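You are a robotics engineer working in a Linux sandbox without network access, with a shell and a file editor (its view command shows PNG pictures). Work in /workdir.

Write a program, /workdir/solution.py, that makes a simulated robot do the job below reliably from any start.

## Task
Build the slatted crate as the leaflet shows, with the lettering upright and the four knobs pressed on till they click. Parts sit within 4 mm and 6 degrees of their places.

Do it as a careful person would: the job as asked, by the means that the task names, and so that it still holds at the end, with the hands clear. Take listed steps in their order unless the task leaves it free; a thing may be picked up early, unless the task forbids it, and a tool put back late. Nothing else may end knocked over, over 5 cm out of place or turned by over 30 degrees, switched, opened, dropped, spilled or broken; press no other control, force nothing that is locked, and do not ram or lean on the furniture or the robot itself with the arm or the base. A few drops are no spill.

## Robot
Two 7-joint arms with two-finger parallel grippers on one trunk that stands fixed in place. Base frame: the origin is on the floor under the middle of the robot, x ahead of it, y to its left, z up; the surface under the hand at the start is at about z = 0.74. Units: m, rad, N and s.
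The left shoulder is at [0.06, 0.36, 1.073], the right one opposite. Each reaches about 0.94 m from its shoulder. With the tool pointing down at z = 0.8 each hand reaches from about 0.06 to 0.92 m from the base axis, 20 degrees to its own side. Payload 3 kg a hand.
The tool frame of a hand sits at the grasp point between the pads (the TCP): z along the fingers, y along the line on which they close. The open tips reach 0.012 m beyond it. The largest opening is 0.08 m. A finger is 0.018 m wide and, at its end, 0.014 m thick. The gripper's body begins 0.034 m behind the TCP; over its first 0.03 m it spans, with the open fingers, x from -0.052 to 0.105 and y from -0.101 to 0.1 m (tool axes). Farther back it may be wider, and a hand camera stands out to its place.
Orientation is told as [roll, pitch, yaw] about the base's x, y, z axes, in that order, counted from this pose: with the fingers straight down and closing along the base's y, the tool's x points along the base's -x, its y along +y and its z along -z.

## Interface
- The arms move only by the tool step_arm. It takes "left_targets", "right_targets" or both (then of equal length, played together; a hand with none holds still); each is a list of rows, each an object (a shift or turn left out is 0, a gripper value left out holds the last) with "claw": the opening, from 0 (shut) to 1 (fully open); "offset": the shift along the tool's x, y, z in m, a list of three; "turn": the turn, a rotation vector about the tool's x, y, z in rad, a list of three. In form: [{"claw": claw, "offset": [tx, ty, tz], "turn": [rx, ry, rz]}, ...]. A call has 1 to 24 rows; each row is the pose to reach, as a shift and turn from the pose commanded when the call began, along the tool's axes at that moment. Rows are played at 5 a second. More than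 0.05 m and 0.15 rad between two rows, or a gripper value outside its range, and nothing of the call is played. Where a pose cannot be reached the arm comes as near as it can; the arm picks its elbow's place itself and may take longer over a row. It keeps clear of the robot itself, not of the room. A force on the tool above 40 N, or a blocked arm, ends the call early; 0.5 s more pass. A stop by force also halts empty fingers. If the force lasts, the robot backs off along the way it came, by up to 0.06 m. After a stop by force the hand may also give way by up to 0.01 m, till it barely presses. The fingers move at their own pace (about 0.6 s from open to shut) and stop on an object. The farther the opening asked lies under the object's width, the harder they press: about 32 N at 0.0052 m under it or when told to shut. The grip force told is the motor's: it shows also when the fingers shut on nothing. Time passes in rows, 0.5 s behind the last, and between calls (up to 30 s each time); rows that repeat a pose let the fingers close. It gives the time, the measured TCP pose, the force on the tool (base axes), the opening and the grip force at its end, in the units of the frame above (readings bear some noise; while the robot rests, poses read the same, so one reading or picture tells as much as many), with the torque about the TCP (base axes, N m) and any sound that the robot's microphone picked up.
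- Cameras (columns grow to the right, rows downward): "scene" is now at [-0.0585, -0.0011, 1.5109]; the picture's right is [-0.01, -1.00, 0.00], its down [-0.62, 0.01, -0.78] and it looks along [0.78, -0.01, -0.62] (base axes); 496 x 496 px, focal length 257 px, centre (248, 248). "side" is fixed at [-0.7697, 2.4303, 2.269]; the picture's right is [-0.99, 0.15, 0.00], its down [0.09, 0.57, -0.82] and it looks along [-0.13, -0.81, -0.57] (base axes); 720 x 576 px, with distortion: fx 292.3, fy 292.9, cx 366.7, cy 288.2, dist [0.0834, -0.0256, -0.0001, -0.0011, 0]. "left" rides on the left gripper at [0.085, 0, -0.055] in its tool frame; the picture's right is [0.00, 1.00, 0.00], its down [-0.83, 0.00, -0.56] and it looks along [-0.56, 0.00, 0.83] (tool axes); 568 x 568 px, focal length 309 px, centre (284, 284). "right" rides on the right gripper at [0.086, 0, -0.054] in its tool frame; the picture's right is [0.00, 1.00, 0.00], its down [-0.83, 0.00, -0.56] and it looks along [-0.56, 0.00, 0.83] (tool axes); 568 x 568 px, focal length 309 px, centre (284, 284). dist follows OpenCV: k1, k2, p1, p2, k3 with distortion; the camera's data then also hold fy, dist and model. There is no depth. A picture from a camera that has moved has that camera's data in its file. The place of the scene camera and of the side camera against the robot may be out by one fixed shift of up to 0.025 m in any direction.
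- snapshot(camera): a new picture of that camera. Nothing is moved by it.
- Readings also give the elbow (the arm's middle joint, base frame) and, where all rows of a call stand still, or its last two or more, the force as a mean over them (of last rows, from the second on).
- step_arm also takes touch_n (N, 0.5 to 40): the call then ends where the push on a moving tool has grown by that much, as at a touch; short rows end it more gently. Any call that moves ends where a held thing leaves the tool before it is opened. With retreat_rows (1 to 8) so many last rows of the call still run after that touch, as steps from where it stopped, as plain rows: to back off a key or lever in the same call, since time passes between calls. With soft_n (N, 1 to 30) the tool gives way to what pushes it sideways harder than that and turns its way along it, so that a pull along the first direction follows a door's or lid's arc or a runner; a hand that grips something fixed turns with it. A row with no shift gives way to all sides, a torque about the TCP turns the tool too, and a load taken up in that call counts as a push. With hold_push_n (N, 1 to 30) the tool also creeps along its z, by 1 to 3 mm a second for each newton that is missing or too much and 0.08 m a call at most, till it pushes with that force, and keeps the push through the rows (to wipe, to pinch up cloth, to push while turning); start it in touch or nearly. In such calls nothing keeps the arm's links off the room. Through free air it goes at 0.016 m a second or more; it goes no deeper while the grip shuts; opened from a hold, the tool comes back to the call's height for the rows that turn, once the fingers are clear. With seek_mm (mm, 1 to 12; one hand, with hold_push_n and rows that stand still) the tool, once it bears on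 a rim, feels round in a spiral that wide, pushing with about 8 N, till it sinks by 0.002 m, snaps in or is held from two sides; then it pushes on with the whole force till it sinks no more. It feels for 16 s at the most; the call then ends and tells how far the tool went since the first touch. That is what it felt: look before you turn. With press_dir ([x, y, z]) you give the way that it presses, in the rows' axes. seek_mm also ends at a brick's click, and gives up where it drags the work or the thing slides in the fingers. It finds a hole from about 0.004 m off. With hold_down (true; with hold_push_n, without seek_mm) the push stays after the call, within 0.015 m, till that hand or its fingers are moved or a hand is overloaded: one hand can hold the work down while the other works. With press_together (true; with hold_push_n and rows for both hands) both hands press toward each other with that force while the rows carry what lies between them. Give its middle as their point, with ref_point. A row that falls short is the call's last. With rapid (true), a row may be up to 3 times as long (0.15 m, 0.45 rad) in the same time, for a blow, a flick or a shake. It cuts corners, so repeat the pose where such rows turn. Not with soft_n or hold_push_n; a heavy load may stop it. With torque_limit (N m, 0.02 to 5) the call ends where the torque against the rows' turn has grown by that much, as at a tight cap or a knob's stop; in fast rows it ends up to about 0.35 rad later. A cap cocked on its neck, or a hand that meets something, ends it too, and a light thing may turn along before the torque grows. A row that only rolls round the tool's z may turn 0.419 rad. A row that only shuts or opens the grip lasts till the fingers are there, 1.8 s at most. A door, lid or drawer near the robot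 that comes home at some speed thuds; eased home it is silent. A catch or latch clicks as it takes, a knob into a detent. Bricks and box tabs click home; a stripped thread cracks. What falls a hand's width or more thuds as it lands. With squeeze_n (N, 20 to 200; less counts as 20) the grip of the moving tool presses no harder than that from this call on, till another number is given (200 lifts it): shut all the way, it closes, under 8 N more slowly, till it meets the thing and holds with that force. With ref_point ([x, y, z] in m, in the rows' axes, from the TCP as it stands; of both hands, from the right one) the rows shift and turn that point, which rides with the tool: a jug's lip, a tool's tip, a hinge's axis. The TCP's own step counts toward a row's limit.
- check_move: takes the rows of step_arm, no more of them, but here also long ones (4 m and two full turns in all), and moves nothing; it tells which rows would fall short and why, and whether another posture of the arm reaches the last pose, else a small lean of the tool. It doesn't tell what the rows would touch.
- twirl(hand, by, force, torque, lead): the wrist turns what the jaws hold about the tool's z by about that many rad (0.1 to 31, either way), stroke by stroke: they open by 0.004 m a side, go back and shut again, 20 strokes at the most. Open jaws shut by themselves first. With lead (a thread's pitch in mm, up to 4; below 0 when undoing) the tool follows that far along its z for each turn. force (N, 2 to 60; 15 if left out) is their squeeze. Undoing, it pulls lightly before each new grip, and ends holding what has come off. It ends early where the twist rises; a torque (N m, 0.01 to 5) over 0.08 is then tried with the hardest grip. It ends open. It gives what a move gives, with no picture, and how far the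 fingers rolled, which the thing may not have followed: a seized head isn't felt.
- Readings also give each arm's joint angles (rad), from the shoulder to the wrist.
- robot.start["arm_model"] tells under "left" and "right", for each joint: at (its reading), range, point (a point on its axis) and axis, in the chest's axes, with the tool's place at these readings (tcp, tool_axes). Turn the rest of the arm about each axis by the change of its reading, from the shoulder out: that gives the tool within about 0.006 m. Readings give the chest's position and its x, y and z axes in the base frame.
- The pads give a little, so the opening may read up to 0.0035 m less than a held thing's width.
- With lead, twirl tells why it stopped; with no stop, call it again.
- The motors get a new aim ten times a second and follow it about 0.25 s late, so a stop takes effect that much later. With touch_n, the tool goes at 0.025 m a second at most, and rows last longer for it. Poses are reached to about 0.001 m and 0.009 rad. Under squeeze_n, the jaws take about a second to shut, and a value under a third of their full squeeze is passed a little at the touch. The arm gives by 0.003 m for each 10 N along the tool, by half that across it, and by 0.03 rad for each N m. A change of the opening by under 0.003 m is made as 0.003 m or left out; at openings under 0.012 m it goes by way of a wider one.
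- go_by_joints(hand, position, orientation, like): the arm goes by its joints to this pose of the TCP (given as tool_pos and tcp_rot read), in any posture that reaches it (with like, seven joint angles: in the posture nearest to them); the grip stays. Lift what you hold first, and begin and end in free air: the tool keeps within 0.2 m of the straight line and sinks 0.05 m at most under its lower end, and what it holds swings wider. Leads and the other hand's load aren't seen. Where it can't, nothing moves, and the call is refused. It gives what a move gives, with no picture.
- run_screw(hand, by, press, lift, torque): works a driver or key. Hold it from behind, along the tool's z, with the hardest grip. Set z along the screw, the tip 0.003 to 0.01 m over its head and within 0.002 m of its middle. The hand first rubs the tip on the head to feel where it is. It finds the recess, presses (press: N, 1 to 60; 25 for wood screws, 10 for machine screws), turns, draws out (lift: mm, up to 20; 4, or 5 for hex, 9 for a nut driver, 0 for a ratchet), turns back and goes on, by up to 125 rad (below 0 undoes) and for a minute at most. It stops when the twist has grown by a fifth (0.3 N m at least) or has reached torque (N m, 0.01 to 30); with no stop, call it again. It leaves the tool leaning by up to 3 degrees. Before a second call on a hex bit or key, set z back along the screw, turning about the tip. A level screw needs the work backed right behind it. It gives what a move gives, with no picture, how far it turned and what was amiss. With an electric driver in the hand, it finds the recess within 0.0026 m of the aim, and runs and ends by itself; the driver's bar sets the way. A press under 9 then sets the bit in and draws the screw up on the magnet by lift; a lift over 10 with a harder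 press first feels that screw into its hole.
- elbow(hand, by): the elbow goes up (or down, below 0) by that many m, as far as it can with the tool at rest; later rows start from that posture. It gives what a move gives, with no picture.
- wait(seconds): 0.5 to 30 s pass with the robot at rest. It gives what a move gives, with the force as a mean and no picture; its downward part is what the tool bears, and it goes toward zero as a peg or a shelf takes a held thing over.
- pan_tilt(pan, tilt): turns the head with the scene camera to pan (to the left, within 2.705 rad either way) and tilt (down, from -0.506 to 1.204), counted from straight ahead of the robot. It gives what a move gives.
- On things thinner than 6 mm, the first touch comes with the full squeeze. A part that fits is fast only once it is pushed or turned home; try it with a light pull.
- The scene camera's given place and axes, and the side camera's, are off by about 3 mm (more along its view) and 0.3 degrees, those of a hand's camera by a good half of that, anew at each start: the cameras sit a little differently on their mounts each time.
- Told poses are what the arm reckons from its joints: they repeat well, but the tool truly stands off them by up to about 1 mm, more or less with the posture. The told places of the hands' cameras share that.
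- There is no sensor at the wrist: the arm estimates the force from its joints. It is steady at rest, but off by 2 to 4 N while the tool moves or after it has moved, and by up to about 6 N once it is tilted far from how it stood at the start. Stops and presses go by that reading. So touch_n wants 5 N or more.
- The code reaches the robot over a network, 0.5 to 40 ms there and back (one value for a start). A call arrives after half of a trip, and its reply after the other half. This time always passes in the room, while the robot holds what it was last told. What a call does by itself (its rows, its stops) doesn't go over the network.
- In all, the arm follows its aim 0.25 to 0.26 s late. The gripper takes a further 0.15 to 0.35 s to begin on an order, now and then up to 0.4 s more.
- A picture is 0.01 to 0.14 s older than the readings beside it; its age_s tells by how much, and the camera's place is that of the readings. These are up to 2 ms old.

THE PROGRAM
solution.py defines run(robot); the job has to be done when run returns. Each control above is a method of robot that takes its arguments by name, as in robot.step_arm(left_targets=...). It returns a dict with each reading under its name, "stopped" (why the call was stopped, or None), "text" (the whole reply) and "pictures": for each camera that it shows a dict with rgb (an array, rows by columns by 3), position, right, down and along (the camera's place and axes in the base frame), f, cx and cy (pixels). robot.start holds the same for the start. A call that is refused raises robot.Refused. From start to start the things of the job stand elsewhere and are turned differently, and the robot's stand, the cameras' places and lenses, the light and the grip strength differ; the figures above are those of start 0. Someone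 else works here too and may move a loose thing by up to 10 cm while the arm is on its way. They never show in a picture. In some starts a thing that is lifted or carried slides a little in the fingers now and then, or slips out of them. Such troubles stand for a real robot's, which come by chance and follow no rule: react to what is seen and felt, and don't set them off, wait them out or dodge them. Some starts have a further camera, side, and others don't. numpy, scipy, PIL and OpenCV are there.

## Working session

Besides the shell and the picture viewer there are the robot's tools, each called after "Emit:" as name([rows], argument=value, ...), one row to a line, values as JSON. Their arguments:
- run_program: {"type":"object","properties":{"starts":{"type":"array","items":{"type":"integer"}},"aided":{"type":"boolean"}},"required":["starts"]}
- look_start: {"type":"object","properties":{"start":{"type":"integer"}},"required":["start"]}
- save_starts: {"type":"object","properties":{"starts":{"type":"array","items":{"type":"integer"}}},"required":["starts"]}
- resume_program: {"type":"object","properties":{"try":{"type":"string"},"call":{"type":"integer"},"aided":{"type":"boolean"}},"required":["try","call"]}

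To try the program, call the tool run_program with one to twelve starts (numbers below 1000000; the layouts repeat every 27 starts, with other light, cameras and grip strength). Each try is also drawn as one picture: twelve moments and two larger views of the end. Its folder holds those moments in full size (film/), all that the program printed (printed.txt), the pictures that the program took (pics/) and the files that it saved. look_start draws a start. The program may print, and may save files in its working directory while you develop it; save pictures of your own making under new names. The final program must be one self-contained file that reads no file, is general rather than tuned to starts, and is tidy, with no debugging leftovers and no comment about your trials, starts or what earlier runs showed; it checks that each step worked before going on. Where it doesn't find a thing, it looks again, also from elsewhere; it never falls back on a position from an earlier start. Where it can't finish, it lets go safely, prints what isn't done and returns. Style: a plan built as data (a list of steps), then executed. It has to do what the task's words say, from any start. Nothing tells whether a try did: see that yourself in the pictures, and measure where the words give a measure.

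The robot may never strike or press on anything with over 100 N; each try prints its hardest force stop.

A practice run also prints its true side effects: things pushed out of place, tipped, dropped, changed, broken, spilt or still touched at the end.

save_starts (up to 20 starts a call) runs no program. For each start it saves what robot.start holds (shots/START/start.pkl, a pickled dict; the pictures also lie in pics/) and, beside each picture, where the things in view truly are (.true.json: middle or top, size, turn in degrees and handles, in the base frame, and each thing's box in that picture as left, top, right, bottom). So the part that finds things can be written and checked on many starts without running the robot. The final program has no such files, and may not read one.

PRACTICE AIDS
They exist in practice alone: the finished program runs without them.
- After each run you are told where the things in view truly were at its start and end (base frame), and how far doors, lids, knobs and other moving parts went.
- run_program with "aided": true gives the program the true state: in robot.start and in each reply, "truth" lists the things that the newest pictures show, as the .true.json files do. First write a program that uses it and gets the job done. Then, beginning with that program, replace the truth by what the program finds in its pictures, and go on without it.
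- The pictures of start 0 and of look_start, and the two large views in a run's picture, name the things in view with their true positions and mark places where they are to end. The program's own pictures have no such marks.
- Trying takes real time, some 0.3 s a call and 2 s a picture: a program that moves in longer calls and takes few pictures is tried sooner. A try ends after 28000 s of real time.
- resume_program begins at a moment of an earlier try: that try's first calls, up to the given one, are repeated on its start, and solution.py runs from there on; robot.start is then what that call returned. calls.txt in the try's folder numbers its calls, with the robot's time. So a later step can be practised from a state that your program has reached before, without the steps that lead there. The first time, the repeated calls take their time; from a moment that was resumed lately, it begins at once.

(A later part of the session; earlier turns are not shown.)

```bash
cd /workdir && cat src/e_planning.py
```

```text
# ---------------------------------------------------------------- choosing grasps, paths and spots

# Between two near posts the hand has no room to go all the way down: the slat slides the last bit.
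SLIDES_HOME = {'short plain slat': 15 * MM}
FIRM = 3.0  # grasps that cost more serve to move a part, but not to fit it
CLEAR = 12 * MM

# A grasp's poses are the hand's in the part's frame: as it comes, and once the pads have squared the part up.
Grasp = namedtuple('Grasp', 'pose held width opening cost')
Way = namedtuple('Way', 'cost arm part grasp goal')


def touches(bodies, points, margin):
    for body in bodies:
        local, boxes = apply(inv(body.world), points)[:, None], body.shape.boxes
        if ((local > boxes[:, 0] - margin) & (local < boxes[:, 1] + margin)).all(2).any():
            return True
    return False


def grasp_fan(kind, sides, width, lengths, heights, best_length=0, skews=(0,)):
    """Grasps from each of the sides (which are alike): along the part, at a depth, tilted, skewed, wide or narrow."""
    hand = hand_bodies(None, width * MM)[2:]
    found = []
    for x, (depth, z), tilt in itertools.product({*lengths, *(-x for x in lengths)}, enumerate(heights),
                                                 (0, 10, -10, 18, -18, 26, -26, 35, -35, 45, -45)):
        pose = hand_pose(x * MM, 0, z * MM, tilt=tilt * DEG)
        cost = ((abs(x) - best_length) / 32) ** 2 + (tilt / 24) ** 2 + 0.4 * depth
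        if touches(hand, apply(inv(sides[0] @ pose), SHAPES[kind].skin), 3 * MM):
            continue
        for side, skew, (room, extra) in itertools.product(sides, skews, ((18, 0), (11, 0.5))):
            coming = side @ shift(z=(z - 6) * MM) @ turn(x=skew * DEG) @ shift(z=(6 - z) * MM) @ pose
            found.append(Grasp(coming, side @ pose, width * MM, (width + room) * MM, cost + extra + abs(skew) / 6))
    return found


@lru_cache(maxsize=None)
def grasps(kind, skews=(0,), flip=0.0):
    """Ways to hold an upright part from above."""
    high = SHAPES[kind].high / MM
    heights = {'post': (83, 74, 60), 'knob': (5, 8), 'bar': (7.5, 10.5)}.get(kind, (8, 12))
    lengths = [x for x in (0, 13, 26, 38, 54, 70) if x == 0 or x + 10 < high[0]]
    sides = [turn(x=flip) @ spin for spin in spins(kind)]
    return grasp_fan(kind, sides, 24 if kind == 'knob' else 2 * high[1], lengths, heights, skews=skews)


@lru_cache(maxsize=None)
def any_grasps(kind):
    """Ways to hold a part however it lies."""
    def sides(*turns):
        return [spin @ side @ turn(z=angle) for spin in spins(kind) for side in turns for angle in (0, np.pi)]

    skews, half = (0, 18, -18), SHAPES[kind].high[0] / MM
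    if kind == 'knob':
        odd = grasp_fan(kind, sides(turn(y=np.pi / 2), turn(y=np.pi)), 24, (0, 4), (4.5, 7))
    elif kind == 'post':
        odd = grasp_fan(kind, sides(shift(z=45 * MM) @ turn(y=np.pi / 2)), 26, (0, 15, 30), (1, 4.5), 15, skews)
    elif kind == 'bar':
        odd = grasp_fan(kind, sides(turn(x=np.pi / 2)), 12, (0, 25, 50, 75), (4, 9), 50, skews)
    else:
        lengths = np.linspace(0, half - 34, int(half / 20))
        odd = (grasp_fan(kind, sides(turn(x=np.pi / 2)), 34, lengths, (5, 10.2, 12.5), 45, skews)
               + grasp_fan(kind, sides(turn(x=np.pi / 2)), 44, [half - 10], (5, 10.2, 12.5), 45, skews)
               + grasps(kind, flip=np.pi))
    return odd + grasps(kind, (0,) if kind in ('knob', 'post') else skews)


def fingertips_on(part):
    """Ways to set the shut fingers' tips on a lying part."""
    found, skin = [], part.skin
    axis = np.argmax(part.shape.high)
    for share in (0, 0.3, -0.3) if part.kind != 'knob' else (0,):
        spot = (part.middle + share * part.shape.high[axis] * part.world[:3, axis])[:2]
        top = skin[norm(skin[:, :2] - spot) < 12 * MM, 2].max()
        for yaw, tilt in itertools.product(range(0, 360, 30), (0, -22, -42)):
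            pose = hand_pose(0, 0, 0, yaw * DEG, tilt * DEG)
            tip = apply(pose, [7 * MM * np.sign(tilt), 0, 12 * MM])
            pose = inv(part.world) @ shift(*np.r_[spot, top + 1.5 * MM] - tip) @ pose
            found.append(Grasp(pose, pose, 0, 0, abs(tilt) / 40 + 5 * abs(share)))
    return found


@lru_cache(maxsize=32)
def hand_points(opening):
    """Points on the fingers, and on the rest of the hand."""
    skins = [body.skin for body in hand_bodies(None, opening)]
    return np.vstack(skins[:2]), np.vstack(skins[2:])


def wrist_points(arm, pose):
    return arm.wrist(pose) + np.vstack([circle(75, -20), circle(45, -65), [[0, 0, -75]]]) * MM


def cramp(arm, pose, opening, relief, leeway=0):
    """0 where the hand has room, 1 where it is tight, infinite where it would touch something."""
    fingers, palm = (apply(pose, points) for points in hand_points(opening))
    palm = np.vstack([palm, wrist_points(arm, pose)])
    if (relief.gap(fingers, (1.5 - 1.5 * leeway) * MM) < (0.9 - 2 * leeway) * MM
            or relief.gap(palm, (4.5 - 3 * leeway) * MM) < (3 - 2 * leeway) * MM):
        return np.inf
    return float(relief.gap(fingers, 4.5 * MM) < 0.9 * MM or relief.gap(palm, 9 * MM) < 7 * MM)


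def best_way(arms, part, goals, relief, lift=0.05, options=None):
    """The easiest grasp that works both where the part is and at one of its goal poses, or None."""
    options = options or [grasp for grasp in grasps(part.kind) if grasp.cost <= FIRM]
    poses = np.array([part.world, *goals])[:, None] @ np.array([grasp.pose for grasp in options])
    best = None
    for arm in arms:
        strain = np.maximum(arm.strain(poses), arm.strain(raised(poses, lift)))
        costs = strain[0] + strain[1:] + [grasp.cost for grasp in options]
        room = lru_cache(maxsize=None)(lambda i, j, arm=arm: cramp(arm, poses[i, j], options[j].opening, relief))
        for i, j in zip(*np.unravel_index(np.argsort(costs, None), costs.shape)):
            to_beat = best.cost if best else np.inf
            if costs[i, j] >= to_beat:
                break
            if costs[i, j] + room(0, j) < to_beat and costs[i, j] + room(0, j) + room(i + 1, j) < to_beat:
                best = Way(costs[i, j] + room(0, j) + room(i + 1, j), arm, part, options[j], goals[i])
    return best


def level_grasps(part):
    """The grasps that come from above, with both fingers at about the same height, as the part lies."""
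    up = part.world[2, :3]
    return [grasp for grasp in any_grasps(part.kind)
            if up @ grasp.pose[:3, 2] < -0.6 and abs(up @ grasp.pose[:3, 1]) < np.sin(28 * DEG)]


def ways_to_lift(arms, part, relief):
    """The ways to take a part from where it lies, the easiest first; of like grasps only the best."""
    options = level_grasps(part)
    poses = part.world @ np.reshape([grasp.pose for grasp in options], (-1, 4, 4))
    own = 4 * np.abs(poses[:, 2, 1]) + [grasp.cost for grasp in options]
    costs = np.array([np.maximum(arm.strain(poses), arm.strain(raised(poses, 0.05))) + own for arm in arms])
    queue = [(cost, False, i, j) for (i, j), cost in np.ndenumerate(costs) if cost < np.inf]
    heapq.heapify(queue)
    offered = set()
    while queue and queue[0][0] < np.inf:
        cost, checked, i, j = heapq.heappop(queue)
        grasp = options[j]
        likes = (i, *grasp.held[2].round(4), round(norm(grasp.held[:2, 3]), 4),
                 round(grasp.held[:2, 3] @ grasp.held[:2, 2], 4))
        if likes not in offered and checked:
            offered.add(likes)
            yield Way(cost, arms[i], part, grasp, None)
        elif likes not in offered:
            heapq.heappush(queue, (cost + cramp(arms[i], poses[j], grasp.opening, relief), True, i, j))


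def handiest(arm, hold, opening, goals, relief):
    """Of the goals for a part that is held so, the index of the one that is reached most easily, or None."""
    poses = np.reshape(goals, (-1, 4, 4)) @ hold
    costs = np.maximum(arm.strain(poses, 1), arm.strain(raised(poses, 0.05), 1))
    costs = [cost + cramp(arm, pose, opening, relief, 1) if cost < np.inf else cost for cost, pose in zip(costs, poses)]
    return np.argmin(costs) if min(costs, default=np.inf) < np.inf else None


def meeting_pose(giver, hold, grasp):
    """A pose in the air at which one hand can hold a part while the other takes it, or None."""
    backs = [apply(pose, [0, 0, -0.2]) for pose in (hold, grasp.pose)]
    middle = (hold[:3, 3] + grasp.pose[:3, 3]) / 2
    across = unit(backs[0] - backs[1]) * giver.side
    ahead = unit(np.cross(across, np.mean(backs, 0) - middle + MM * hold[:3, 1]))
    frame = np.vstack([np.c_[ahead, across, np.cross(ahead, across), middle], [0, 0, 0, 1]])
    turns = np.array(list(itertools.product((0, -0.35, 0.35), repeat=3)))
    poses = np.array([shift(0.64, 0, 1.02) @ turn(*angles) for angles in turns]) @ inv(frame)
    costs = 2 * norm(turns) + sum(arm.strain(poses @ pose @ shift(z=back)) for back in (0, -0.05)
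                                  for arm, pose in ((giver, hold), (giver.other, grasp.pose)))
    return poses[np.argmin(costs)] if costs.min() < np.inf else None


def cheapest(ways):
    return min(filter(None, ways), key=lambda way: way.cost, default=None)


def at_height(pose, height):
    return raised(pose, height - pose[2, 3])


def clear_height(arm, pose, opening, relief):
    """The lowest height at which the hand, so turned, passes over everything with its load."""
    points = np.vstack(hand_points(round(opening, 3)))
    if arm.load:
        points = np.vstack([points, apply(inv(arm.tool.pose), arm.load.skin)])
    points = np.vstack([apply(pose, points), wrist_points(arm, pose)])
    return pose[2, 3] - relief.gap(points, CLEAR) + CLEAR


def lifted(arm, pose, opening, relief):
    return at_height(pose, max(pose[2, 3], clear_height(arm, pose, opening, relief)))


def upright_leg(a, b):
    return norm(a[:2, 3] - b[:2, 3]) < 0.1 * MM and np.allclose(a[:3, :3], b[:3, :3], atol=1e-4)


def route(arm, goal, opening, relief):
    """Corners of a free path for the hand: up, across and down, nearer the shoulder if need be."""
    def drawn_in(pose, distance):
        return lifted(arm, shift(*unit((arm.shoulder - pose[:3, 3])[:2]) * distance) @ pose, opening, relief)

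    for first, second in sorted(itertools.product((0, 0.05, 0.12, 0.22), repeat=2), key=sum):
        stops = [drawn_in(arm.aim, 0), drawn_in(arm.aim, first), drawn_in(goal, second), drawn_in(goal, 0)]
        corners = [arm.aim, stops[0]]
        for a, b in zip(stops, stops[1:]):
            line = arm.line(a, b, CLEAR, 0.1)
            needed = [clear_height(arm, pose, opening, relief) for pose in line]
            if any(pose[2, 3] < height - 3 * MM for pose, height in zip(line, needed)):
                corners += [at_height(pose, max(pose[2, 3], *needed)) for pose in (a, b)]
            corners.append(b)
        corners.append(goal)
        corners = [b for a, b, c in zip(corners, corners[1:], corners[2:]) if not upright_leg(a, c)] + [goal]
        poses = [pose for a, b in zip([arm.aim] + corners, corners) for pose in arm.line(a, b)]
        if np.isfinite(arm.strain(np.array(poses), leeway=1)).all():
            return corners
    raise OutOfReach(f'the {arm.name} hand has no free way')


def viewpoint(target, distance, bearing, tilt):
    """The pose of a hand whose camera looks at the target."""
    hand = hand_pose(0, 0, 0, bearing, tilt)
    return shift(*target - apply(hand @ NOMINAL_MOUNT, [0, 0, distance])) @ hand


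def watching_pose(watcher, part, relief):
    """Where a hand's camera sees most of the part, out of the other hand's way down."""
    def bulk(arm, pose):
        return np.vstack([apply(pose, np.vstack(hand_points(WIDE))[::4]), wrist_points(arm, pose)])

    busy = np.vstack([bulk(watcher.other, watcher.other.aim), part.skin])
    busy = cKDTree(np.vstack([busy - [0, 0, drop] for drop in (0, 0.06, 0.12)]))
    forearm = cKDTree(np.linspace(watcher.other.elbow, watcher.other.wrist(watcher.other.aim), 20))
    scores = []
    for distance, bearing, tilt in itertools.product((0.32, 0.37, 0.43, 0.5), (30, 45, 60, 75, 90), (20, 32)):
        pose = viewpoint(part.middle - [0, 0, 0.02], distance, -watcher.side * bearing * DEG, tilt * DEG)
        if (watcher.strain(pose) < 2 and clear_height(watcher, pose, WIDE, relief) < pose[2, 3]
                and busy.query(bulk(watcher, pose))[0].min() > 0.055
                and forearm.query(bulk(watcher, pose))[0].min() > 0.125):
            unseen = out_of_sight(apply(pose, NOMINAL_MOUNT[:3, 3]), part.skin[::3], watcher.other.bodies()).mean()
            scores.append((unseen + 1.5 * distance + abs(bearing - 60) / 300 + tilt / 200, pose))
    return min(scores, key=lambda score: score[0], default=(0, None))[1]


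def circuit(arm, point, relief, count=5):
    """Poses from which a hand's camera sees the point from all the sides that it can get to."""
    poses = [viewpoint(point, distance, bearing * DEG, tilt * DEG) for bearing in range(-150, 151, 30)
             for distance in (0.25, 0.29, 0.33) for tilt in (-25, -10, 5)]
    poses = [pose for pose in poses if arm.strain(pose) < 2 and clear_height(arm, pose, WIDE, relief) < pose[2, 3]]
    sides = [unit(apply(pose, NOMINAL_MOUNT[:3, 3]) - point) for pose in poses]
    chosen = []
    for _ in range(min(count, len(poses))):
        chosen.append(np.argmax([min((norm(side - sides[i]) for i in chosen), default=side[2]).round(3)
                                 for side in sides]))
    return [poses[i] for i in sorted(set(chosen))]


def slides(pose, distance, step, angle, angle_step):
    """Poses on the table round the given one."""
    steps = np.arange(-(distance // step), distance // step + 1) * step
    turns = [pose @ turn(z=a) for a in np.arange(-angle, angle + 1, angle_step) * DEG]
    moves = [shift(x, y) for x in steps for y in steps if np.hypot(x, y) <= distance]
    return (np.array(moves)[:, None] @ np.array(turns)).reshape(-1, 4, 4)


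def effort(pose, goals):
    """How far a thing's rim has to slide to reach each goal."""
    corners = square(100, 0) * MM
    return norm(spread(goals, corners) - apply(pose, corners)).mean(1)


def best_slide(thing, goals, costs, relief, margin, surcharge=lambda goal: 0):
    """The cheapest goal that the thing can be slid to without meeting anything."""
    foot = apply(inv(thing.pose), thing.skin[thing.skin[:, 2] < TABLE_Z + 3 * MM] + [0, 0, 4 * MM]) * 0.96
    best, least = thing.pose, np.inf
    for i in np.argsort(costs):
        if costs[i] >= least:
            break
        stays = np.allclose(goals[i], thing.pose)
        if stays or relief.gap(apply(goals[i], foot), margin) > 0:
            cost = costs[i] + surcharge(goals[i])
            if cost < least and (stays or relief.gap(spread(sweep(thing.pose, goals[i]), foot), 4.5 * MM).min() > 0):
                best, least = goals[i], cost
    return best


def sweep(a, b):
    return np.array([between(a, b, share) for share in np.linspace(0.1, 1, 10)])


def by_nearness(arms, thing):
    return sorted(arms, key=lambda arm: norm(arm.shoulder - thing.middle))


def work_spot(scene, arms):
    """Where the crate should stand for both hands to reach it and have room round it."""
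    floor = scene.floor
    fixed = Relief([body for body in scene.others([floor]) if body.kind in FIXTURES], scene.table)
    hand_room = np.vstack([oblong(-60, 60, -174, 174, 80), oblong(-209, 209, -50, 50, 80),
                           oblong(-165, 165, -130, 130, 120), oblong(-126, 126, -91, 91, 15)]) * MM
    goals = slides(floor.pose, 0.26, 0.01, 90, 7.5)
    goals = goals[fixed.gap(spread(goals, hand_room), CLEAR) > CLEAR]
    inset = scene.table.inset(spread(goals, floor.shape.corners)).min(1)
    goals, inset = goals[inset > -6 * MM], inset[inset > -6 * MM]
    costs = 25 * effort(floor.pose, goals) + 2 * ramp(-inset, -15 * MM, 6 * MM)
    for part in scene.loose():
        local = (part.skin[::5, :2] - goals[:, None, :2, 3]) @ goals[:, :2, :2]
        movable = any(ways_to_lift(arms, part, scene.relief([part])))
        costs += (np.abs(local) < floor.shape.high[:2] + 20 * MM).all(2).any(1) * (0.7 if movable else 15)
    for rack, spots, height, tilt in (('post rack', CORNERS, 140, 14), ('long rack', LONG_SIDES + SHORT_SIDES, 55, 0)):
        holds = np.array([spin @ hand_pose(0, 0, 0, tilt=t * DEG) for t in (0, tilt, -tilt) for spin in spins('post')])
        near, far = by_nearness(arms, scene.all(rack)[0])
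        for place in crate_places(spots, height):
            poses = (goals @ place)[:, None] @ holds
            costs += np.minimum((near.strain(poses) + np.repeat([0, 2, 2], 4)).min(1),
                                far.strain(poses[:, :4]).min(1) + 12)
    return best_slide(floor, goals, costs, fixed, 18 * MM)


def rack_spot(scene, arms, rack, home):
    """Where a rack should stand for its parts to be within reach; for its last part, near its home."""
    arm, parts = by_nearness(arms, rack)[0], scene.group(rack)[1:]
    relief = scene.relief(scene.group(rack))
    goals = np.vstack([[rack.pose], slides(home, 40 * MM, 8 * MM, 24, 8)])
    if len(parts) > 1:
        goals = np.vstack([goals, slides(rack.pose, 0.12, 0.02, 60, 15)])
    goals = goals[scene.table.inset(spread(goals, rack.shape.corners)).min(1)
                  > min(0, scene.table.inset(rack.skin).min() - MM)]
    turned = np.arctan2(goals[:, 1, 0], goals[:, 0, 0]) - yaw_of(home)
    astray = (norm(goals[:, :2, 3] - home[:2, 3]) > 45 * MM) | (np.abs(wrap(turned)) > 27 * DEG)
    work = effort(rack.pose, goals)
    costs = 25 * work + 1.5 * (work > MM) + astray * (2.0 if len(parts) > 1 else 100)
    options = [grasp for grasp in grasps(parts[0].kind)[::2] if grasp.cost <= FIRM]
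    holds = np.array([grasp.pose for grasp in options])

    def ease(poses):
        return arm.strain(poses[..., None, :, :] @ holds) + [grasp.cost for grasp in options]

    def crowding(goal):
        total = 0
        for part in parts:
            plain = np.minimum(ease(goal @ part.pose), 30)
            roomy = (plain[j] for j in np.argsort(plain)[:24] if plain[j] < 30
                     and cramp(arm, goal @ part.pose @ holds[j], options[j].opening, relief) == 0)
            total += next(roomy, 30) - plain.min()
        return total

    for part in parts:
        costs += np.minimum(ease(goals @ part.pose).min(1), 30)
    return best_slide(rack, goals, costs, relief, 9 * MM, crowding)


def finished_crate(pose):
    floor = Body('floor', pose)
    return [floor] + [Body(kind, place, floor) for kind in PLACES for place in PLACES[kind]]


def resting_poses(arm, part, hold, upright, table, relief):
    """Where a part that is held so can be left on free table, upright or on its side; the best first."""
    def lean(pose):
        if upright:
            return np.arccos(np.clip(pose[2, 2], -1, 1))
        return np.arccos(min(1, norm(pose[2, :2]) if part.kind == 'knob' else np.abs(pose[2, :2]).max()))

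    pose = min((hand_pose(0, 0, 0, tilt=tilt * DEG) @ inv(hold) for tilt in range(-48, 29)), key=lean)
    if lean(pose) > 22 * DEG:
        return []
    pose = pose if part.kind == 'knob' else part.levelled(pose)
    pose = shift(*-pose[:2, 3], TABLE_Z - apply(pose, part.shape.points)[:, 2].min()) @ pose
    spots = slides(shift(*table.pose[:2, 3]), 0.6, 0.025, 0, 1)
    spots = spots[(table.inset(spots[:, :3, 3]) > 0.035) & (relief.gaps(spots[:, :3, 3], 0.036) > -TABLE_Z - MM)]
    around = np.vstack([circle(70, 28), circle(120, 45), circle(160, 110)]) * MM + TABLE_Z * UP
    costs = (3 * norm(spots[:, :2, 3] - part.middle[:2]) + 6 * (relief.gaps(spread(spots, around), 0.018) < 0).mean(1)
             + (0.5 if upright else 3) * ramp(-table.inset(spots[:, :3, 3]), -0.12, -0.03))
    yaws = np.array([turn(z=yaw * DEG) @ pose for yaw in range(0, 360, 30)])
    poses = (spots[:, None] @ yaws).reshape(-1, 4, 4)
    costs = np.repeat(costs, len(yaws)) + np.maximum(arm.strain(poses @ hold), arm.strain(raised(poses, 0.05) @ hold))
    poses = poses[np.argsort(costs)[:np.isfinite(costs).sum()]]
    outline = spread(poses, part.shape.skin[::11])
    outline[..., 2] = TABLE_Z + MM
    return poses[(table.inset(outline).min(1) > 25 * MM) & (relief.gap(outline, 27 * MM) > 0)]


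def best_stroke(arms, part, table, relief):
    """The first straight stretch of the shortest way to a spot where a lying part is easily picked up."""
    points = apply(part.world, part.shape.core)
    points = points[relief.gaps(points) > 0]
    axis = part.world[:3, np.argmax(part.shape.high)]
    grid = turn(z=np.arctan2(axis[1], axis[0]))[:3, :2] * 6 * MM
    easy = [grasp for grasp in level_grasps(part) if grasp.opening > grasp.width + 15 * MM]
    easy = sorted(easy, key=lambda grasp: grasp.cost)
    easy = [grasp for grasp in easy if apply(part.world, grasp.pose[:3, 3])[2] > TABLE_Z + 13 * MM][:24]

    @lru_cache(maxsize=None)
    def free(*cell):
        return (relief.gap(points + grid @ cell, 0) > -MM
                and table.inset(part.middle + grid @ cell) > min(0.045, table.inset(part.middle) - MM))

    queue, paths = [(0, 0)], {(0, 0): []}
    for cell in queue:
        there = Body(part.kind, shift(*grid @ cell) @ part.world)
        if any(cell) and not any(np.mod(cell, 3)) and best_way(arms, there, [there.pose], relief, options=easy):
            straight = [end for end in paths[cell][:10]
                        if all(free(*step) for step in np.linspace((0, 0), end, 10).round())]
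            return grid @ straight[-1]
        for step in map(tuple, cell + NUDGES):
            if step not in paths and len(paths[cell]) < 90 and free(*step):
                paths[step] = paths[cell] + [step]
                queue.append(step)
    return np.zeros(3)
```

```bash
cd /workdir && cat src/f_skills.py | head -260
```

```text
# ---------------------------------------------------------------- doing the work

IN_HAND = slack((8, 0.5, 8), (0.4, 10, 0.4))
TOUCH = 7
HAND_GAP = 0.022
MOVES = 12


def lookouts(arm):
    side = arm.side
    return [hand_pose(0.58, 0.33 * side, 1.05, 0, 0.12), hand_pose(0.73, 0.48 * side, 1.04, -1.57 * side),
            hand_pose(0.70, 0.22 * side, 1.0, -1.57 * side), hand_pose(0.58, 0.08 * side, 0.97, -0.2 * side)]


class Builder:
    def __init__(self, robot):
        self.arms = left, right = Arm(robot, 'left'), Arm(robot, 'right')
        left.other, right.other = right, left
        self.scene = Scene()
        self.homes = {}
        self.spot = None
        self.missing = []

    # ---- moving

    @property
    def loaded(self):
        return next((arm for arm in self.arms if arm.load), None)

    def relief(self, *without):
        return self.scene.relief([*without, *(arm.load for arm in self.arms)])

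    def above(self, arm, pose, opening):
        return lifted(arm, pose, opening, self.relief())

    def fly(self, arm, goal, opening=None):
        """Goes by a free path; empty fingers take the given opening once they are in the clear."""
        corners = [arm.aim] + route(arm, goal, max(arm.opening, opening or 0), self.relief())
        legs = [arm.line(a, b, 0.02 if upright_leg(a, b) else 0.04) + [b] for a, b in zip(corners, corners[1:])]
        rises_first = opening is not None and len(legs) > 1 and corners[1][2, 3] > corners[0][2, 3] + 3 * MM
        stopped = rises_first and arm.play(legs.pop(0))
        if stopped or arm.play([pose for leg in legs for pose in leg] + [goal], opening):
            raise Trouble(f'the {arm.name} hand met something on its way')

    def park(self, arm):
        if arm.twisted:
            self.fly(arm, hand_pose(0.62, 0.36 * arm.side, 1.06))
            arm.untwist()
        if norm(arm.aim[:3, 3] - arm.rest[:3, 3]) > 0.02:
            self.fly(arm, arm.rest, None if arm.load else WIDE)

    def travel(self, arm, goal, opening=None):
        self.park(arm.other)
        if arm.twisted:
            self.park(arm)
        self.fly(arm, goal, opening)

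    def withdraw(self, arm):
        arm.move(self.above(arm, arm.aim, arm.opening), step=0.012)

    # ---- looking

    def watch(self, watcher, part):
        """A picture of a part that the other hand is busy with."""
        pose = watching_pose(watcher, part, self.relief())
        if pose is not None and norm(pose[:3, 3] - watcher.aim[:3, 3]) > 0.06:
            with suppress(OutOfReach):
                self.fly(watcher, pose, WIDE)
        return watcher.look()

    def look_from(self, arm, poses):
        views = []
        for pose in poses:
            with suppress(OutOfReach):
                self.travel(arm, pose, WIDE)
            views.append(arm.look())
        return views

    def look_closely(self, point):
        arms = [arm for arm in self.arms if not arm.load]
        arm = min(arms, key=lambda arm: norm(arm.shoulder - point))
        return self.look_from(arm, circuit(arm, point, self.relief()) or lookouts(arm))

    def look_around(self):
        return [view for arm in self.arms if not arm.load for view in self.look_from(arm, lookouts(arm))]

    def search(self, part):
        """Looks for a missing part: round its last place, and in between all over the table."""
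        scene = self.scene
        for attempt in range(3):
            if attempt:
                part.parent, part.pose = None, scene.table.pose
                scene.track_down(self.look_around(), part, 0.6)
            views = self.look_closely(np.r_[part.middle[:2], min(part.middle[2], TABLE_Z + 0.03)])
            for fixture in scene.bodies:
                if fixture.kind in (*SLOTS, 'floor') and norm(fixture.middle - part.middle) < 0.22:
                    scene.confirm(views, fixture)
            if scene.track_down(views, part, 0.15) > 0.6:
                scene.bodies.append(part)
                return True
        return False

    def lose(self, part):
        part.attach(None)
        self.scene.bodies.remove(part)
        self.missing.append(part)

    def refind(self, thing, views):
        """Measures a thing anew, looking round for it if need be. Tells whether it was where it had been."""
        group = self.scene.group(thing)
        if self.scene.confirm(views, thing):
            return True
        if thing.kind not in FIXTURES:
            self.lose(thing)
        elif not self.scene.locate(views, group):
            self.scene.locate(self.look_around(), group)
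        return False

    def check(self, part, views):
        thing = part.chain()[-1]
        before = thing.pose
        if not self.refind(thing, views) or thing.apart(before, thing.pose) > 10 * MM:
            raise Trouble(f'the {thing.kind} is not where it was')
        self.check_upright(part, views)

    @staticmethod
    def check_upright(part, views):
        if part.world[2, 2] > 0.9 and uprightness(views, part) < -0.25:
            part.pose = part.pose @ turn(x=np.pi)
            raise Trouble(f'the {part.kind} is upside down')

    def measure_load(self, arm, views, holder=None, play=IN_HAND):
        """Measures how the load sits in the fingers, together with the thing that is to take it."""
        grip, part = arm.grip, arm.load
        free = {grip: play, **{view.tool: BETWEEN_ARMS for view in views[1:]}}
        if holder:
            self.check(holder, views)
        for size in (0, 1, 0.5):
            jolts = [from_twist(sign * size * row) for row in np.diag(play) if row.max() > 2 * MM for sign in (1, -1)]
            starts = [grip.pose] + [grip.pose @ jolt for jolt in jolts if size]
            if self.scene.best_fit(views, [part], free, grip, starts) > 0.6:
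                break
        if holder:
            fit(views, [part, *self.scene.group(holder)], {**free, holder: resting(holder.pose)}, self.scene.bodies)
        if part.kind != 'knob':
            self.check_upright(part, views)

    # ---- holding things

    def hover(self, way):
        """Has a close look from just over the part; gives the hand's pose for the grasp."""
        arm, part, grasp = way.arm, way.part, way.grasp
        self.travel(arm, raised(self.above(arm, part.world @ grasp.pose, grasp.opening), 0.015), grasp.opening)
        self.check(part, [arm.look()])
        return part.world @ grasp.pose

    @staticmethod
    def close_on(arm, part, grasp, pose):
        if arm.move(pose, step=0.005, touch_n=TOUCH) and norm(arm.tool.pose[:3, 3] - pose[:3, 3]) > 3 * MM:
            raise Trouble(f'the fingers met something on their way to the {part.kind}')
        arm.set_fingers(0)
        if abs(arm.opening - grasp.width) > 3 * MM:
            arm.set_fingers(grasp.opening)
            raise Trouble(f'the fingers did not close on the {part.kind}')

    def take_hold(self, way):
        arm, part, grasp, pose = way.arm, way.part, way.grasp, self.hover(way)
        arm.move(raised(self.above(arm, pose, grasp.opening), -6 * MM), grasp.opening, step=0.012)
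        try:
            self.close_on(arm, part, grasp, pose)
        except Trouble:
            self.lose(part)
            raise

    def pick_up(self, way):
        self.take_hold(way)
        way.arm.carry(way.part, way.grasp)
        way.arm.move(raised(way.arm.aim, 0.028), step=0.006)

    @staticmethod
    def let_go(arm):
        arm.load.attach(None)
        arm.load = None
        arm.set_fingers(arm.grasp.opening)

    def slide(self, thing, goal):
        """Slides a rack or the crate over the table, held by one of the parts that stand in it."""
        if thing.apart(thing.pose, goal) < 8 * MM:
            return
        parts = self.scene.group(thing)[1:]
        way = cheapest(best_way(self.arms, part, [goal @ part.pose], self.relief(part), lift=0) for part in parts)
        if not way:
            raise Trouble(f'there is no hold by which to slide the {thing.kind}')
        self.take_hold(way)
        arm, begin = way.arm, thing.pose
        hold = inv(begin) @ arm.aim
        shares = np.linspace(0, 1, int(thing.apart(begin, goal) / (5 * MM)) + 2)[1:]
        arm.play([between(begin, goal, share) @ hold for share in shares], touch_n=20)
        thing.pose = thing.levelled(arm.tool.pose @ inv(hold))
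        arm.set_fingers(way.grasp.opening)
        self.fly(arm, raised(self.above(arm, arm.aim, WIDE), 0.03), WIDE)
        self.refind(thing, [arm.look(), self.watch(arm.other, thing)] if thing.kind == 'floor' else [arm.look()])
        if thing.apart(thing.pose, goal) > 20 * MM:
            raise Trouble(f'the {thing.kind} did not follow the hand')

    def rake(self, part):
        """Draws a lying part with the fingertips a little way toward where it can be picked up."""
        relief = self.relief(part)
        stroke = best_stroke(self.arms, part, self.scene.table, relief)
        stroke = unit(stroke) * min(norm(stroke), 0.04)
        way = best_way(self.arms, part, [shift(*stroke) @ part.pose], relief, lift=0, options=fingertips_on(part))
        if not way or not stroke.any():
            return False
        arm, pose = way.arm, shift(*-4 * MM * unit(stroke)) @ self.hover(way)
        arm.move(raised(self.above(arm, pose, 0), -6 * MM), step=0.008)
        arm.move(raised(pose, -6 * MM), step=0.0015, touch_n=TOUCH)
        arm.move(shift(*stroke) @ raised(arm.aim, -2 * MM), step=0.004, touch_n=25)
        part.pose = shift(*stroke) @ part.pose
        arm.move(raised(arm.aim, 0.01), step=0.005)
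        self.fly(arm, self.above(arm, shift(*-0.02 * arm.aim[:3, 2]) @ raised(arm.aim, 0.08), WIDE), WIDE)
        self.refind(part, [arm.look()])
        return True

    # ---- what can be done with a part in the hand

    def insert(self, arm, holder, place):
        """Lowers the load into a place of the crate or of a rack; if it meets a rim, measures and tries anew."""
        part = arm.load
        sinks = SLIDES_HOME.get(part.kind, 0) * (holder.kind == 'floor')
        self.travel(arm, self.above(arm, holder.pose @ place @ arm.hold, arm.opening))
        for nudge in np.vstack([[0, 0], NUDGES]) * 1.5 * MM:
            self.measure_load(arm, [self.watch(arm.other, part), arm.look()][::-1], holder)
            if handiest(arm, arm.hold, arm.grasp.opening, holder.pose @ place, self.relief()) is None:
                raise Trouble(f'the {part.kind} has shifted in the fingers')
            seated = holder.pose @ place @ shift(*nudge) @ arm.hold
            over = self.above(arm, seated, arm.opening)
            try:
                home = self.lower(arm, over, seated)
            except OutOfReach:
                self.park(arm.other)
                home = self.lower(arm, over, seated)
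            if home:
                break
            arm.move(over, step=0.01)
        else:
            raise Trouble(f'the {part.kind} does not go into its place')
        self.let_go(arm)
        part.parent, part.pose = holder, raised(place, -sinks)
        self.withdraw(arm)
        if holder.kind == 'floor' and part.kind != 'knob':
            self.check_seat(part, [arm.look(), arm.other.look()])

    @staticmethod
    def lower(arm, over, seated):
        """Goes down by touch, and presses a knob on till it snaps. Tells whether the load is home."""
        def height():
            return arm.tool.pose[2, 3] - seated[2, 3]
```

```bash
cd /workdir && cat src/f_skills.py | tail -n +261; cat src/g_plan.py src/z_debug.py; cat t4.py dryd.sh dry.sh ed.py
```

```text
        arm.move(raised(over, -6 * MM), step=0.01)
        arm.heard = ''
        arm.move(raised(seated, -2 * MM), step=0.004, touch_n=TOUCH)
        if arm.load.kind == 'knob' and height() < 6 * MM:
            for depth, force in ((12 * MM, 22), (24 * MM, 34)):
                arm.move(raised(seated, -depth), step=0.0015, touch_n=force)
                if 'snap' in arm.heard or 'click' in arm.heard:
                    return True
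        return height() < (0.5 if arm.load.kind == 'knob' else 2) * MM

    def check_seat(self, part, views):
        place = part.pose
        free = {part: slack(2, 2), **{view.tool: BETWEEN_ARMS for view in views}}
        fit(views, self.scene.group(part.parent), free, self.scene.bodies)
        likeness, off = self.scene.likeness(views, [part]), part.apart(place, part.pose)
        part.pose = place
        if likeness < 0.35 or off > 3.5 * MM:
            self.lose(part)
            raise Trouble(f'the {part.kind} is not seen in its place')

    def set_down(self, arm, pose):
        part = arm.load
        self.travel(arm, self.above(arm, pose @ arm.hold, arm.opening))
        self.measure_load(arm, [arm.look()])
        arm.move(raised(self.above(arm, pose @ arm.hold, arm.opening), -6 * MM), step=0.01)
        arm.move(raised(pose @ arm.hold, -0.5 * MM), step=0.004, touch_n=TOUCH)
        self.let_go(arm)
        part.pose = part.levelled(pose)
        self.withdraw(arm)

    def hand_over(self, giver, pose, grasp):
        taker, part = giver.other, giver.load
        self.travel(giver, pose @ giver.hold)
        self.fly(taker, pose @ grasp.pose @ shift(z=-0.12), grasp.opening)
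        taker.move(pose @ grasp.pose @ shift(z=-0.06))
        views = [taker.look(), giver.look()]
        self.measure_load(giver, views, play=slack((8, 2, 8), (12, 10, 1)))
        goal = part.world @ grasp.pose
        taker.move(goal @ shift(z=-0.05))
        try:
            self.close_on(taker, part, grasp, goal)
        except Trouble:
            taker.move(goal @ shift(z=-0.08))
            raise
        taker.carry(part, grasp)
        giver.load = None
        giver.set_fingers(giver.grasp.width + 18 * MM)
        giver.move(giver.aim @ shift(z=-0.09), step=0.012)

    # ---- choosing what to do: each of these gives an action for a part that is held so, or None

    def berths(self, kind, holder):
        sinks = SLIDES_HOME.get(kind, 0) * (holder.kind == 'floor')
        return [raised(place, sinks) @ spin for place in self.scene.vacant(holder, kind) for spin in spins(kind)]

    def can_fit(self, part, pose):
        """The way, if any, in which the part could go from that pose straight into the crate when its turn comes."""
        earlier = ['floor', *itertools.takewhile(lambda kind: kind != part.kind, PLACES)]
        built = [body for body in finished_crate(self.spot) if body.kind in earlier]
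        relief = self.scene.relief([part, *(body for body in self.scene.bodies if body.kind in earlier)], built)
        goals = [self.spot @ place for place in self.berths(part.kind, self.scene.floor)]
        return best_way(self.arms, Body(part.kind, pose), goals, relief)

    def into(self, holder, arm, part, grasp, hold, relief):
        places = self.berths(part.kind, holder)
        best = handiest(arm, hold, grasp.opening, [holder.pose @ place for place in places], relief)
        return None if best is None else partial(self.insert, arm, holder, places[best])

    def into_crate(self, arm, part, grasp, hold, relief):
        firm = grasp.cost <= FIRM and hold[2, 2] < -np.cos(42 * DEG)
        return self.into(self.scene.floor, arm, part, grasp, hold, relief) if firm else None

    def into_rack(self, arm, part, grasp, hold, relief):
        racks = self.scene.racks_for(part.kind)
        return self.into(racks[0], arm, part, grasp, hold, relief) if racks else None

    def onto_table(self, arm, part, grasp, hold, relief, upright=True):
        if upright and (part.kind not in LOOSE or hold[2, 2] > -0.3):
            return None
        reserved = finished_crate(self.spot) + [Body('floor', pose) for pose in sweep(self.scene.floor.pose, self.spot)]
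        poses = resting_poses(arm, part, hold, upright, self.scene.table, self.scene.relief([part], reserved))
        roomy = (pose for pose in poses[:400] if cramp(arm, pose @ hold, grasp.opening, relief, 1) < np.inf)
        for pose in itertools.islice(roomy, 40):
            way = upright and self.can_fit(part, part.levelled(pose))
            if not upright or (way and way.cost < FIRM):
                return partial(self.set_down, arm, pose)
        return None

    def onto_side(self, *how):
        return self.onto_table(*how, upright=False)

    def to_other_hand(self, giver, part, own, hold, relief):
        if part.kind == 'knob':
            return None
        bulk = cKDTree(apply(hold, np.vstack(hand_points(own.width + 18 * MM))))
        options = sorted((grasp for grasp in grasps(part.kind)[::2] if np.isinf(bulk.query(
            apply(grasp.pose, np.vstack(hand_points(grasp.opening))[::5]), distance_upper_bound=HAND_GAP)[0]).all()),
            key=lambda grasp: grasp.cost)
        for then, grasp in itertools.product((self.into_crate, self.into_rack, self.onto_table), options[:40]):
            pose = meeting_pose(giver, hold, grasp)
            if pose is not None and then(giver.other, part, grasp, grasp.held, relief):
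                return partial(self.hand_over, giver, pose, grasp)
        return None

    def pass_on(self, arm, choices):
        """Does the first of the choices that is possible with the hand's load."""
        relief = self.relief()
        for choice in choices:
            action = choice(arm, arm.load, arm.grasp, arm.hold, relief)
            if action:
                return action()
        raise Trouble(f'there is no place for the {arm.load.kind}')

    def pick_for(self, part, choices):
        """Picks a part up so that one of the choices is possible. Tells whether there was such a way."""
        relief = self.relief(part)
        ways = list(ways_to_lift(self.arms, part, relief))
        for choice, way in itertools.product(choices, ways):
            if choice(way.arm, part, way.grasp, way.grasp.held, relief):
                self.pick_up(way)
                return True
        return False

    def fetch(self, parts, detours):
        """Picks up one of these like parts, if possible so that it can go straight into the crate."""
        scene, kind = self.scene, parts[0].kind
        for rack in {part.parent for part in parts} - {None}:
            self.slide(rack, rack_spot(scene, self.arms, rack, self.homes[rack]))
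        goals = [scene.floor.pose @ place for place in self.berths(kind, scene.floor)]
        ways = [way for way in (best_way(self.arms, part, goals, self.relief(part)) for part in parts
                                if part.world[2, 2] > np.cos(20 * DEG)) if way]
        if ways:
            racked = [way for way in ways if 'slat' in kind and way.part.parent]
            self.pick_up(max(racked, key=lambda way: norm(way.part.middle - way.arm.shoulder), default=cheapest(ways)))
            return True
        return (any(self.pick_for(part, detours) for part in parts)
                or any(self.rake(part) for part in parts if not part.parent))

    # ---- the steps

    def survey(self):
        views = self.look_around()
        self.scene = scene = Scene()
        scene.table = Overview(views).table()
        for kind in FIXTURES + LOOSE:
            if not scene.discover(views, kind) and kind in FIXTURES:
                raise Trouble(f'the {kind} is not to be seen')
            if kind == 'floor':
                scene.calibrate(views)
        scene.calibrate(views)
        self.homes = {body: body.pose for body in scene.bodies}

    def make_room(self):
        """Chooses the crate's spot, and moves the parts that lie in its way or that it would hem in."""
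        floor = self.scene.floor
        self.spot = work_spot(self.scene, self.arms)
        track = Relief([Body('floor', pose) for pose in sweep(floor.pose, self.spot)], None)

        def take_next():
            for part in self.scene.loose():
                in_track = track.gap(part.skin, 15 * MM) < -CLEAR
                way = self.can_fit(part, part.pose)
                hemmed = track.gap(part.skin, 0.12) < -CLEAR and (not way or way.cost > FIRM)
                if (in_track or hemmed) and self.pick_for(part, [self.onto_table] + [self.onto_side] * int(in_track)):
                    return True
            return False

        for _ in range(MOVES):
            if not (self.loaded or take_next()):
                return
            self.pass_on(self.loaded, [self.onto_table, self.onto_side])

    def pull_crate(self):
        self.make_room()
        self.slide(self.scene.floor, self.spot)
        self.spot = self.scene.floor.pose

    def fit_part(self, kind, number):
        """Works on till that many parts of the kind sit in the crate."""
        scene = self.scene
        detours = [self.into_rack, self.onto_table, self.to_other_hand, self.onto_side]
        for _ in range(MOVES):
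            spare = [part for part in scene.all(kind) if part.parent is not scene.floor]
            loose = [part for part in spare if not part.parent]
            racked = [part for part in spare if part.parent]
            if len(scene.all(kind)) - len(spare) >= number:
                return
            if self.loaded:
                self.pass_on(self.loaded, [self.into_crate] + detours)
            elif not spare:
                if not self.search(Body(kind, scene.table.pose)):
                    raise Trouble(f'no {kind} is to be seen')
            elif not any(self.fetch(parts, detours) for parts in (loose, racked) if parts):
                raise Trouble(f'no {kind} is within reach')
        raise Trouble(f'the {kind} is not in its place yet')

    def finish(self):
        for arm in self.arms:
            self.park(arm)

    def recover(self):
        """After a trouble: lifts the hands clear and looks for what has gone missing."""
        for arm in self.arms:
            if arm.load and arm.opening < 0.45 * arm.grasp.width:
                self.lose(arm.load)
                arm.load = None
                arm.set_fingers(arm.grasp.opening)
            self.withdraw(arm)
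        while self.missing:
            self.search(self.missing.pop())

    def give_up(self):
        """Sets down what a hand holds and takes the hands away."""
        with suppress(Trouble):
            if self.loaded:
                self.pass_on(self.loaded, [self.into_rack, self.onto_table, self.onto_side])
        with suppress(Trouble):
            if self.loaded:
                self.loaded.move(at_height(self.loaded.aim, TABLE_Z), step=0.005, touch_n=TOUCH)
                self.let_go(self.loaded)
        for arm in self.arms:
            with suppress(Trouble):
                self.park(arm)


# ---------------------------------------------------------------- the plan

Step = namedtuple('Step', 'title action arguments', defaults=[()])
ATTEMPTS = 6


def make_plan():
    fitting = [Step(f'fit {kind} {number}', Builder.fit_part, (kind, number))
               for kind, places in PLACES.items() for number in range(1, len(places) + 1)]
    return [Step('find the parts', Builder.survey),
            Step('make room for the crate', Builder.make_room),
            fitting[0],
            Step('pull the crate within reach', Builder.pull_crate),
            *fitting[1:],
            Step('take the hands away', Builder.finish)]


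def carry_out(builder, step):
    """Tells whether the step worked, at once or after recovering from troubles."""
    for attempt in range(ATTEMPTS):
        try:
            if attempt:
                builder.recover()
            step.action(builder, *step.arguments)
            return True
        except Trouble as trouble:
            print(f'{step.title}: {trouble}')
    return False


def run(robot):
    builder, plan = Builder(robot), make_plan()
    for index, step in enumerate(plan):
        if not carry_out(builder, step):
            builder.give_up()
            print('Not done:', ', '.join(step.title for step in plan[index:-1]))
            return
    print('The crate is built.')


_plain_run = run


def run(robot):
    import pickle, traceback

    def strip(reply):
        return {k: ({c: {a: b for a, b in p.items() if a != 'rgb'} for c, p in v.items()} if k == 'pictures' else v)
                for k, v in reply.items()}

    log = [('start', {}, strip(robot.start))]

    class Recorder:
        start, Refused = robot.start, robot.Refused

        def __getattr__(self, name):
            def call(**arguments):
                try:
                    reply = getattr(robot, name)(**arguments)
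                except robot.Refused as error:
                    log.append((name, arguments, {'refused': str(error)}))
                    raise
                log.append((name, arguments, strip(reply)))
                return reply
            return call

    try:
        _plain_run(Recorder())
    except Exception:
        print(traceback.format_exc()[-700:])
    finally:
        pickle.dump(log, open('log.pkl', 'wb'))
# planning dry run with an ideal robot and no pictures
from t3 import *
import traceback,os
class Mock:
    class Refused(Exception): pass
    def __init__(s):
        s.start=R.start;s.state=dict(R.start);s.n=0;s.rows=0
    def step_arm(s,**k):
        s.n+=1
        for a in s.B.arms:
            rows=k.get(a.name+'_targets')
            if not rows: continue
            s.rows+=len(rows);prev=np.eye(4)
            for r in rows:
                P=from_twist(np.r_[r['offset'],r['turn']]);dd=to_twist(inv(prev)@P);prev=P
                assert norm(dd[:3])<0.05 and norm(dd[3:])<0.15,dd
            P=a.aim@P
            s.state[a.name+'_tool_pos']=P[:3,3];s.state[a.name+'_tcp_rot']=Rotation.from_matrix((P@DOWN)[:3,:3]).as_euler('xyz')
            if 'claw' in r: s.state[a.name+'_grip_width']=r['claw']*.08 or s.w
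        s.state['heard']='snap';return s.state
def ab(k): return ''.join(x[0] for x in k.split())
def mock(o,verbose):
    M=Mock();B=M.B=Builder(M);M.w=0
    Builder.refind=Builder.check=Builder.measure_load=Builder.check_seat=Builder.search=lambda *a,**k:None;Arm.look=lambda s:None
    def wrap_(name,f):
        g=getattr(B,name)
        def h(*a): f(*a);return g(*a)
        setattr(B,name,h)
    wrap_('take_hold',lambda w:(w.cost>2.2 or verbose) and o.append('%s:%s%.1f/%.1f'%(ab(w.part.kind),w.arm.name[0],w.grasp.cost,w.cost)))
    wrap_('close_on',lambda a,p,g,q:setattr(M,'w',g.width))
    wrap_('slide',lambda t,g:t.apart(t.pose,g)>.008 and o.append('[%s %s]'%(t.kind[0],d(B.homes[t],g))))
    wrap_('set_down',lambda a,p:o.append('>%s%s'%(ab(a.load.kind),'' if p[2,2]>.99 else '%.0f°'%(np.arccos(p[2,2])/DEG))))
    wrap_('insert',lambda a,h,p:(h.kind!='floor' or verbose) and o.append('>'+h.kind))
    wrap_('hand_over',lambda a,p,g:o.append('HO%.1f'%g.cost))
    rk=B.rake
    def rake(p):
        M.w=0;a=p.pose;r=rk(p);o.append('rake(%s)'%d(a,p.pose)[:-3]);return r
    B.rake=rake
    return M,B
def dry(s,verbose=False):
    o=[];M,B=mock(o,verbose)
    def survey(self):
        self.scene=scene(s);self.homes={b:b.pose for b in self.scene.bodies}
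    Builder.survey=survey
    t=time.time()
    try:
        for st in make_plan(): getattr(B,st.action.__name__)(*st.arguments)
    except Trouble as e: o.append('FAIL %s: %s'%(st.title,e) if 'seen' not in str(e) else '-'); verbose and traceback.print_exc()
    print(s,*o,'|',M.n,'t%d'%(time.time()-t),flush=True)
    return B
def drop(n):
    import dr
    D=dr.drops()[n];S,V=dr.setup(D);b=Body(D['kind'],D['last']);f=f'tmp/found{n}.pkl'
    if not os.path.exists(f):
        for x in S.bodies:
            if x.kind in(*SLOTS,'floor') and norm(x.middle-b.middle)<.22: S.confirm(V,x)
        L=S.track_down(V,b,.15);S.bodies.append(b);pickle.dump((S,L),open(f,'wb'))
    S,L=pickle.load(open(f,'rb'));b=S.bodies[-1];o=[ab(b.kind),'L%.2f'%L,S.dbg,b.world[2,:3].round(1),b.parent and b.parent.kind];M,B=mock(o,True)
    S.bodies=[x for x in S.bodies if x is b or x.kind!=b.kind or x.parent]
    B.scene=S;B.homes={b:b.pose for b in S.bodies};B.spot=S.floor.pose;t=time.time()
    try:
        while b.parent is not S.floor: B.fit_part(b.kind,1+sum(x.parent is S.floor for x in S.all(b.kind)))
    except Trouble as e: o.append('FAIL %s'%e)
    print(n,*o,'OK' if b.parent is S.floor else 'NOT','t%d'%(time.time()-t),flush=True)
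if __name__=='__main__':
    if sys.argv[1]=='d':
        for s in map(int,sys.argv[2:]): drop(s)
    else:
        for s in map(int,sys.argv[1:]): dry(s,len(sys.argv)==2)
cd /workdir; export OMP_NUM_THREADS=1 OPENBLAS_NUM_THREADS=1; python t4.py d $(seq 0 2 35) > tmp/o1 2>&1 & sleep 2; python t4.py d $(seq 1 2 35) > tmp/o2 2>&1; wait; cat tmp/o1 tmp/o2 | sort -n -s
cd /workdir; export OMP_NUM_THREADS=1 OPENBLAS_NUM_THREADS=1; python t4.py $(seq 0 2 26) > tmp/o1 & sleep 2; python t4.py $(seq 1 2 26) > tmp/o2; wait; cat tmp/o1 tmp/o2 | sort -n
def sub(f,a,b):
    import glob
    f=glob.glob(f'/workdir/src/{f}_*.py')[0] if len(f)==1 else f
    s=open(f).read();assert s.count(a)==1,(f,a,s.count(a));open(f,'w').write(s.replace(a,b))
```

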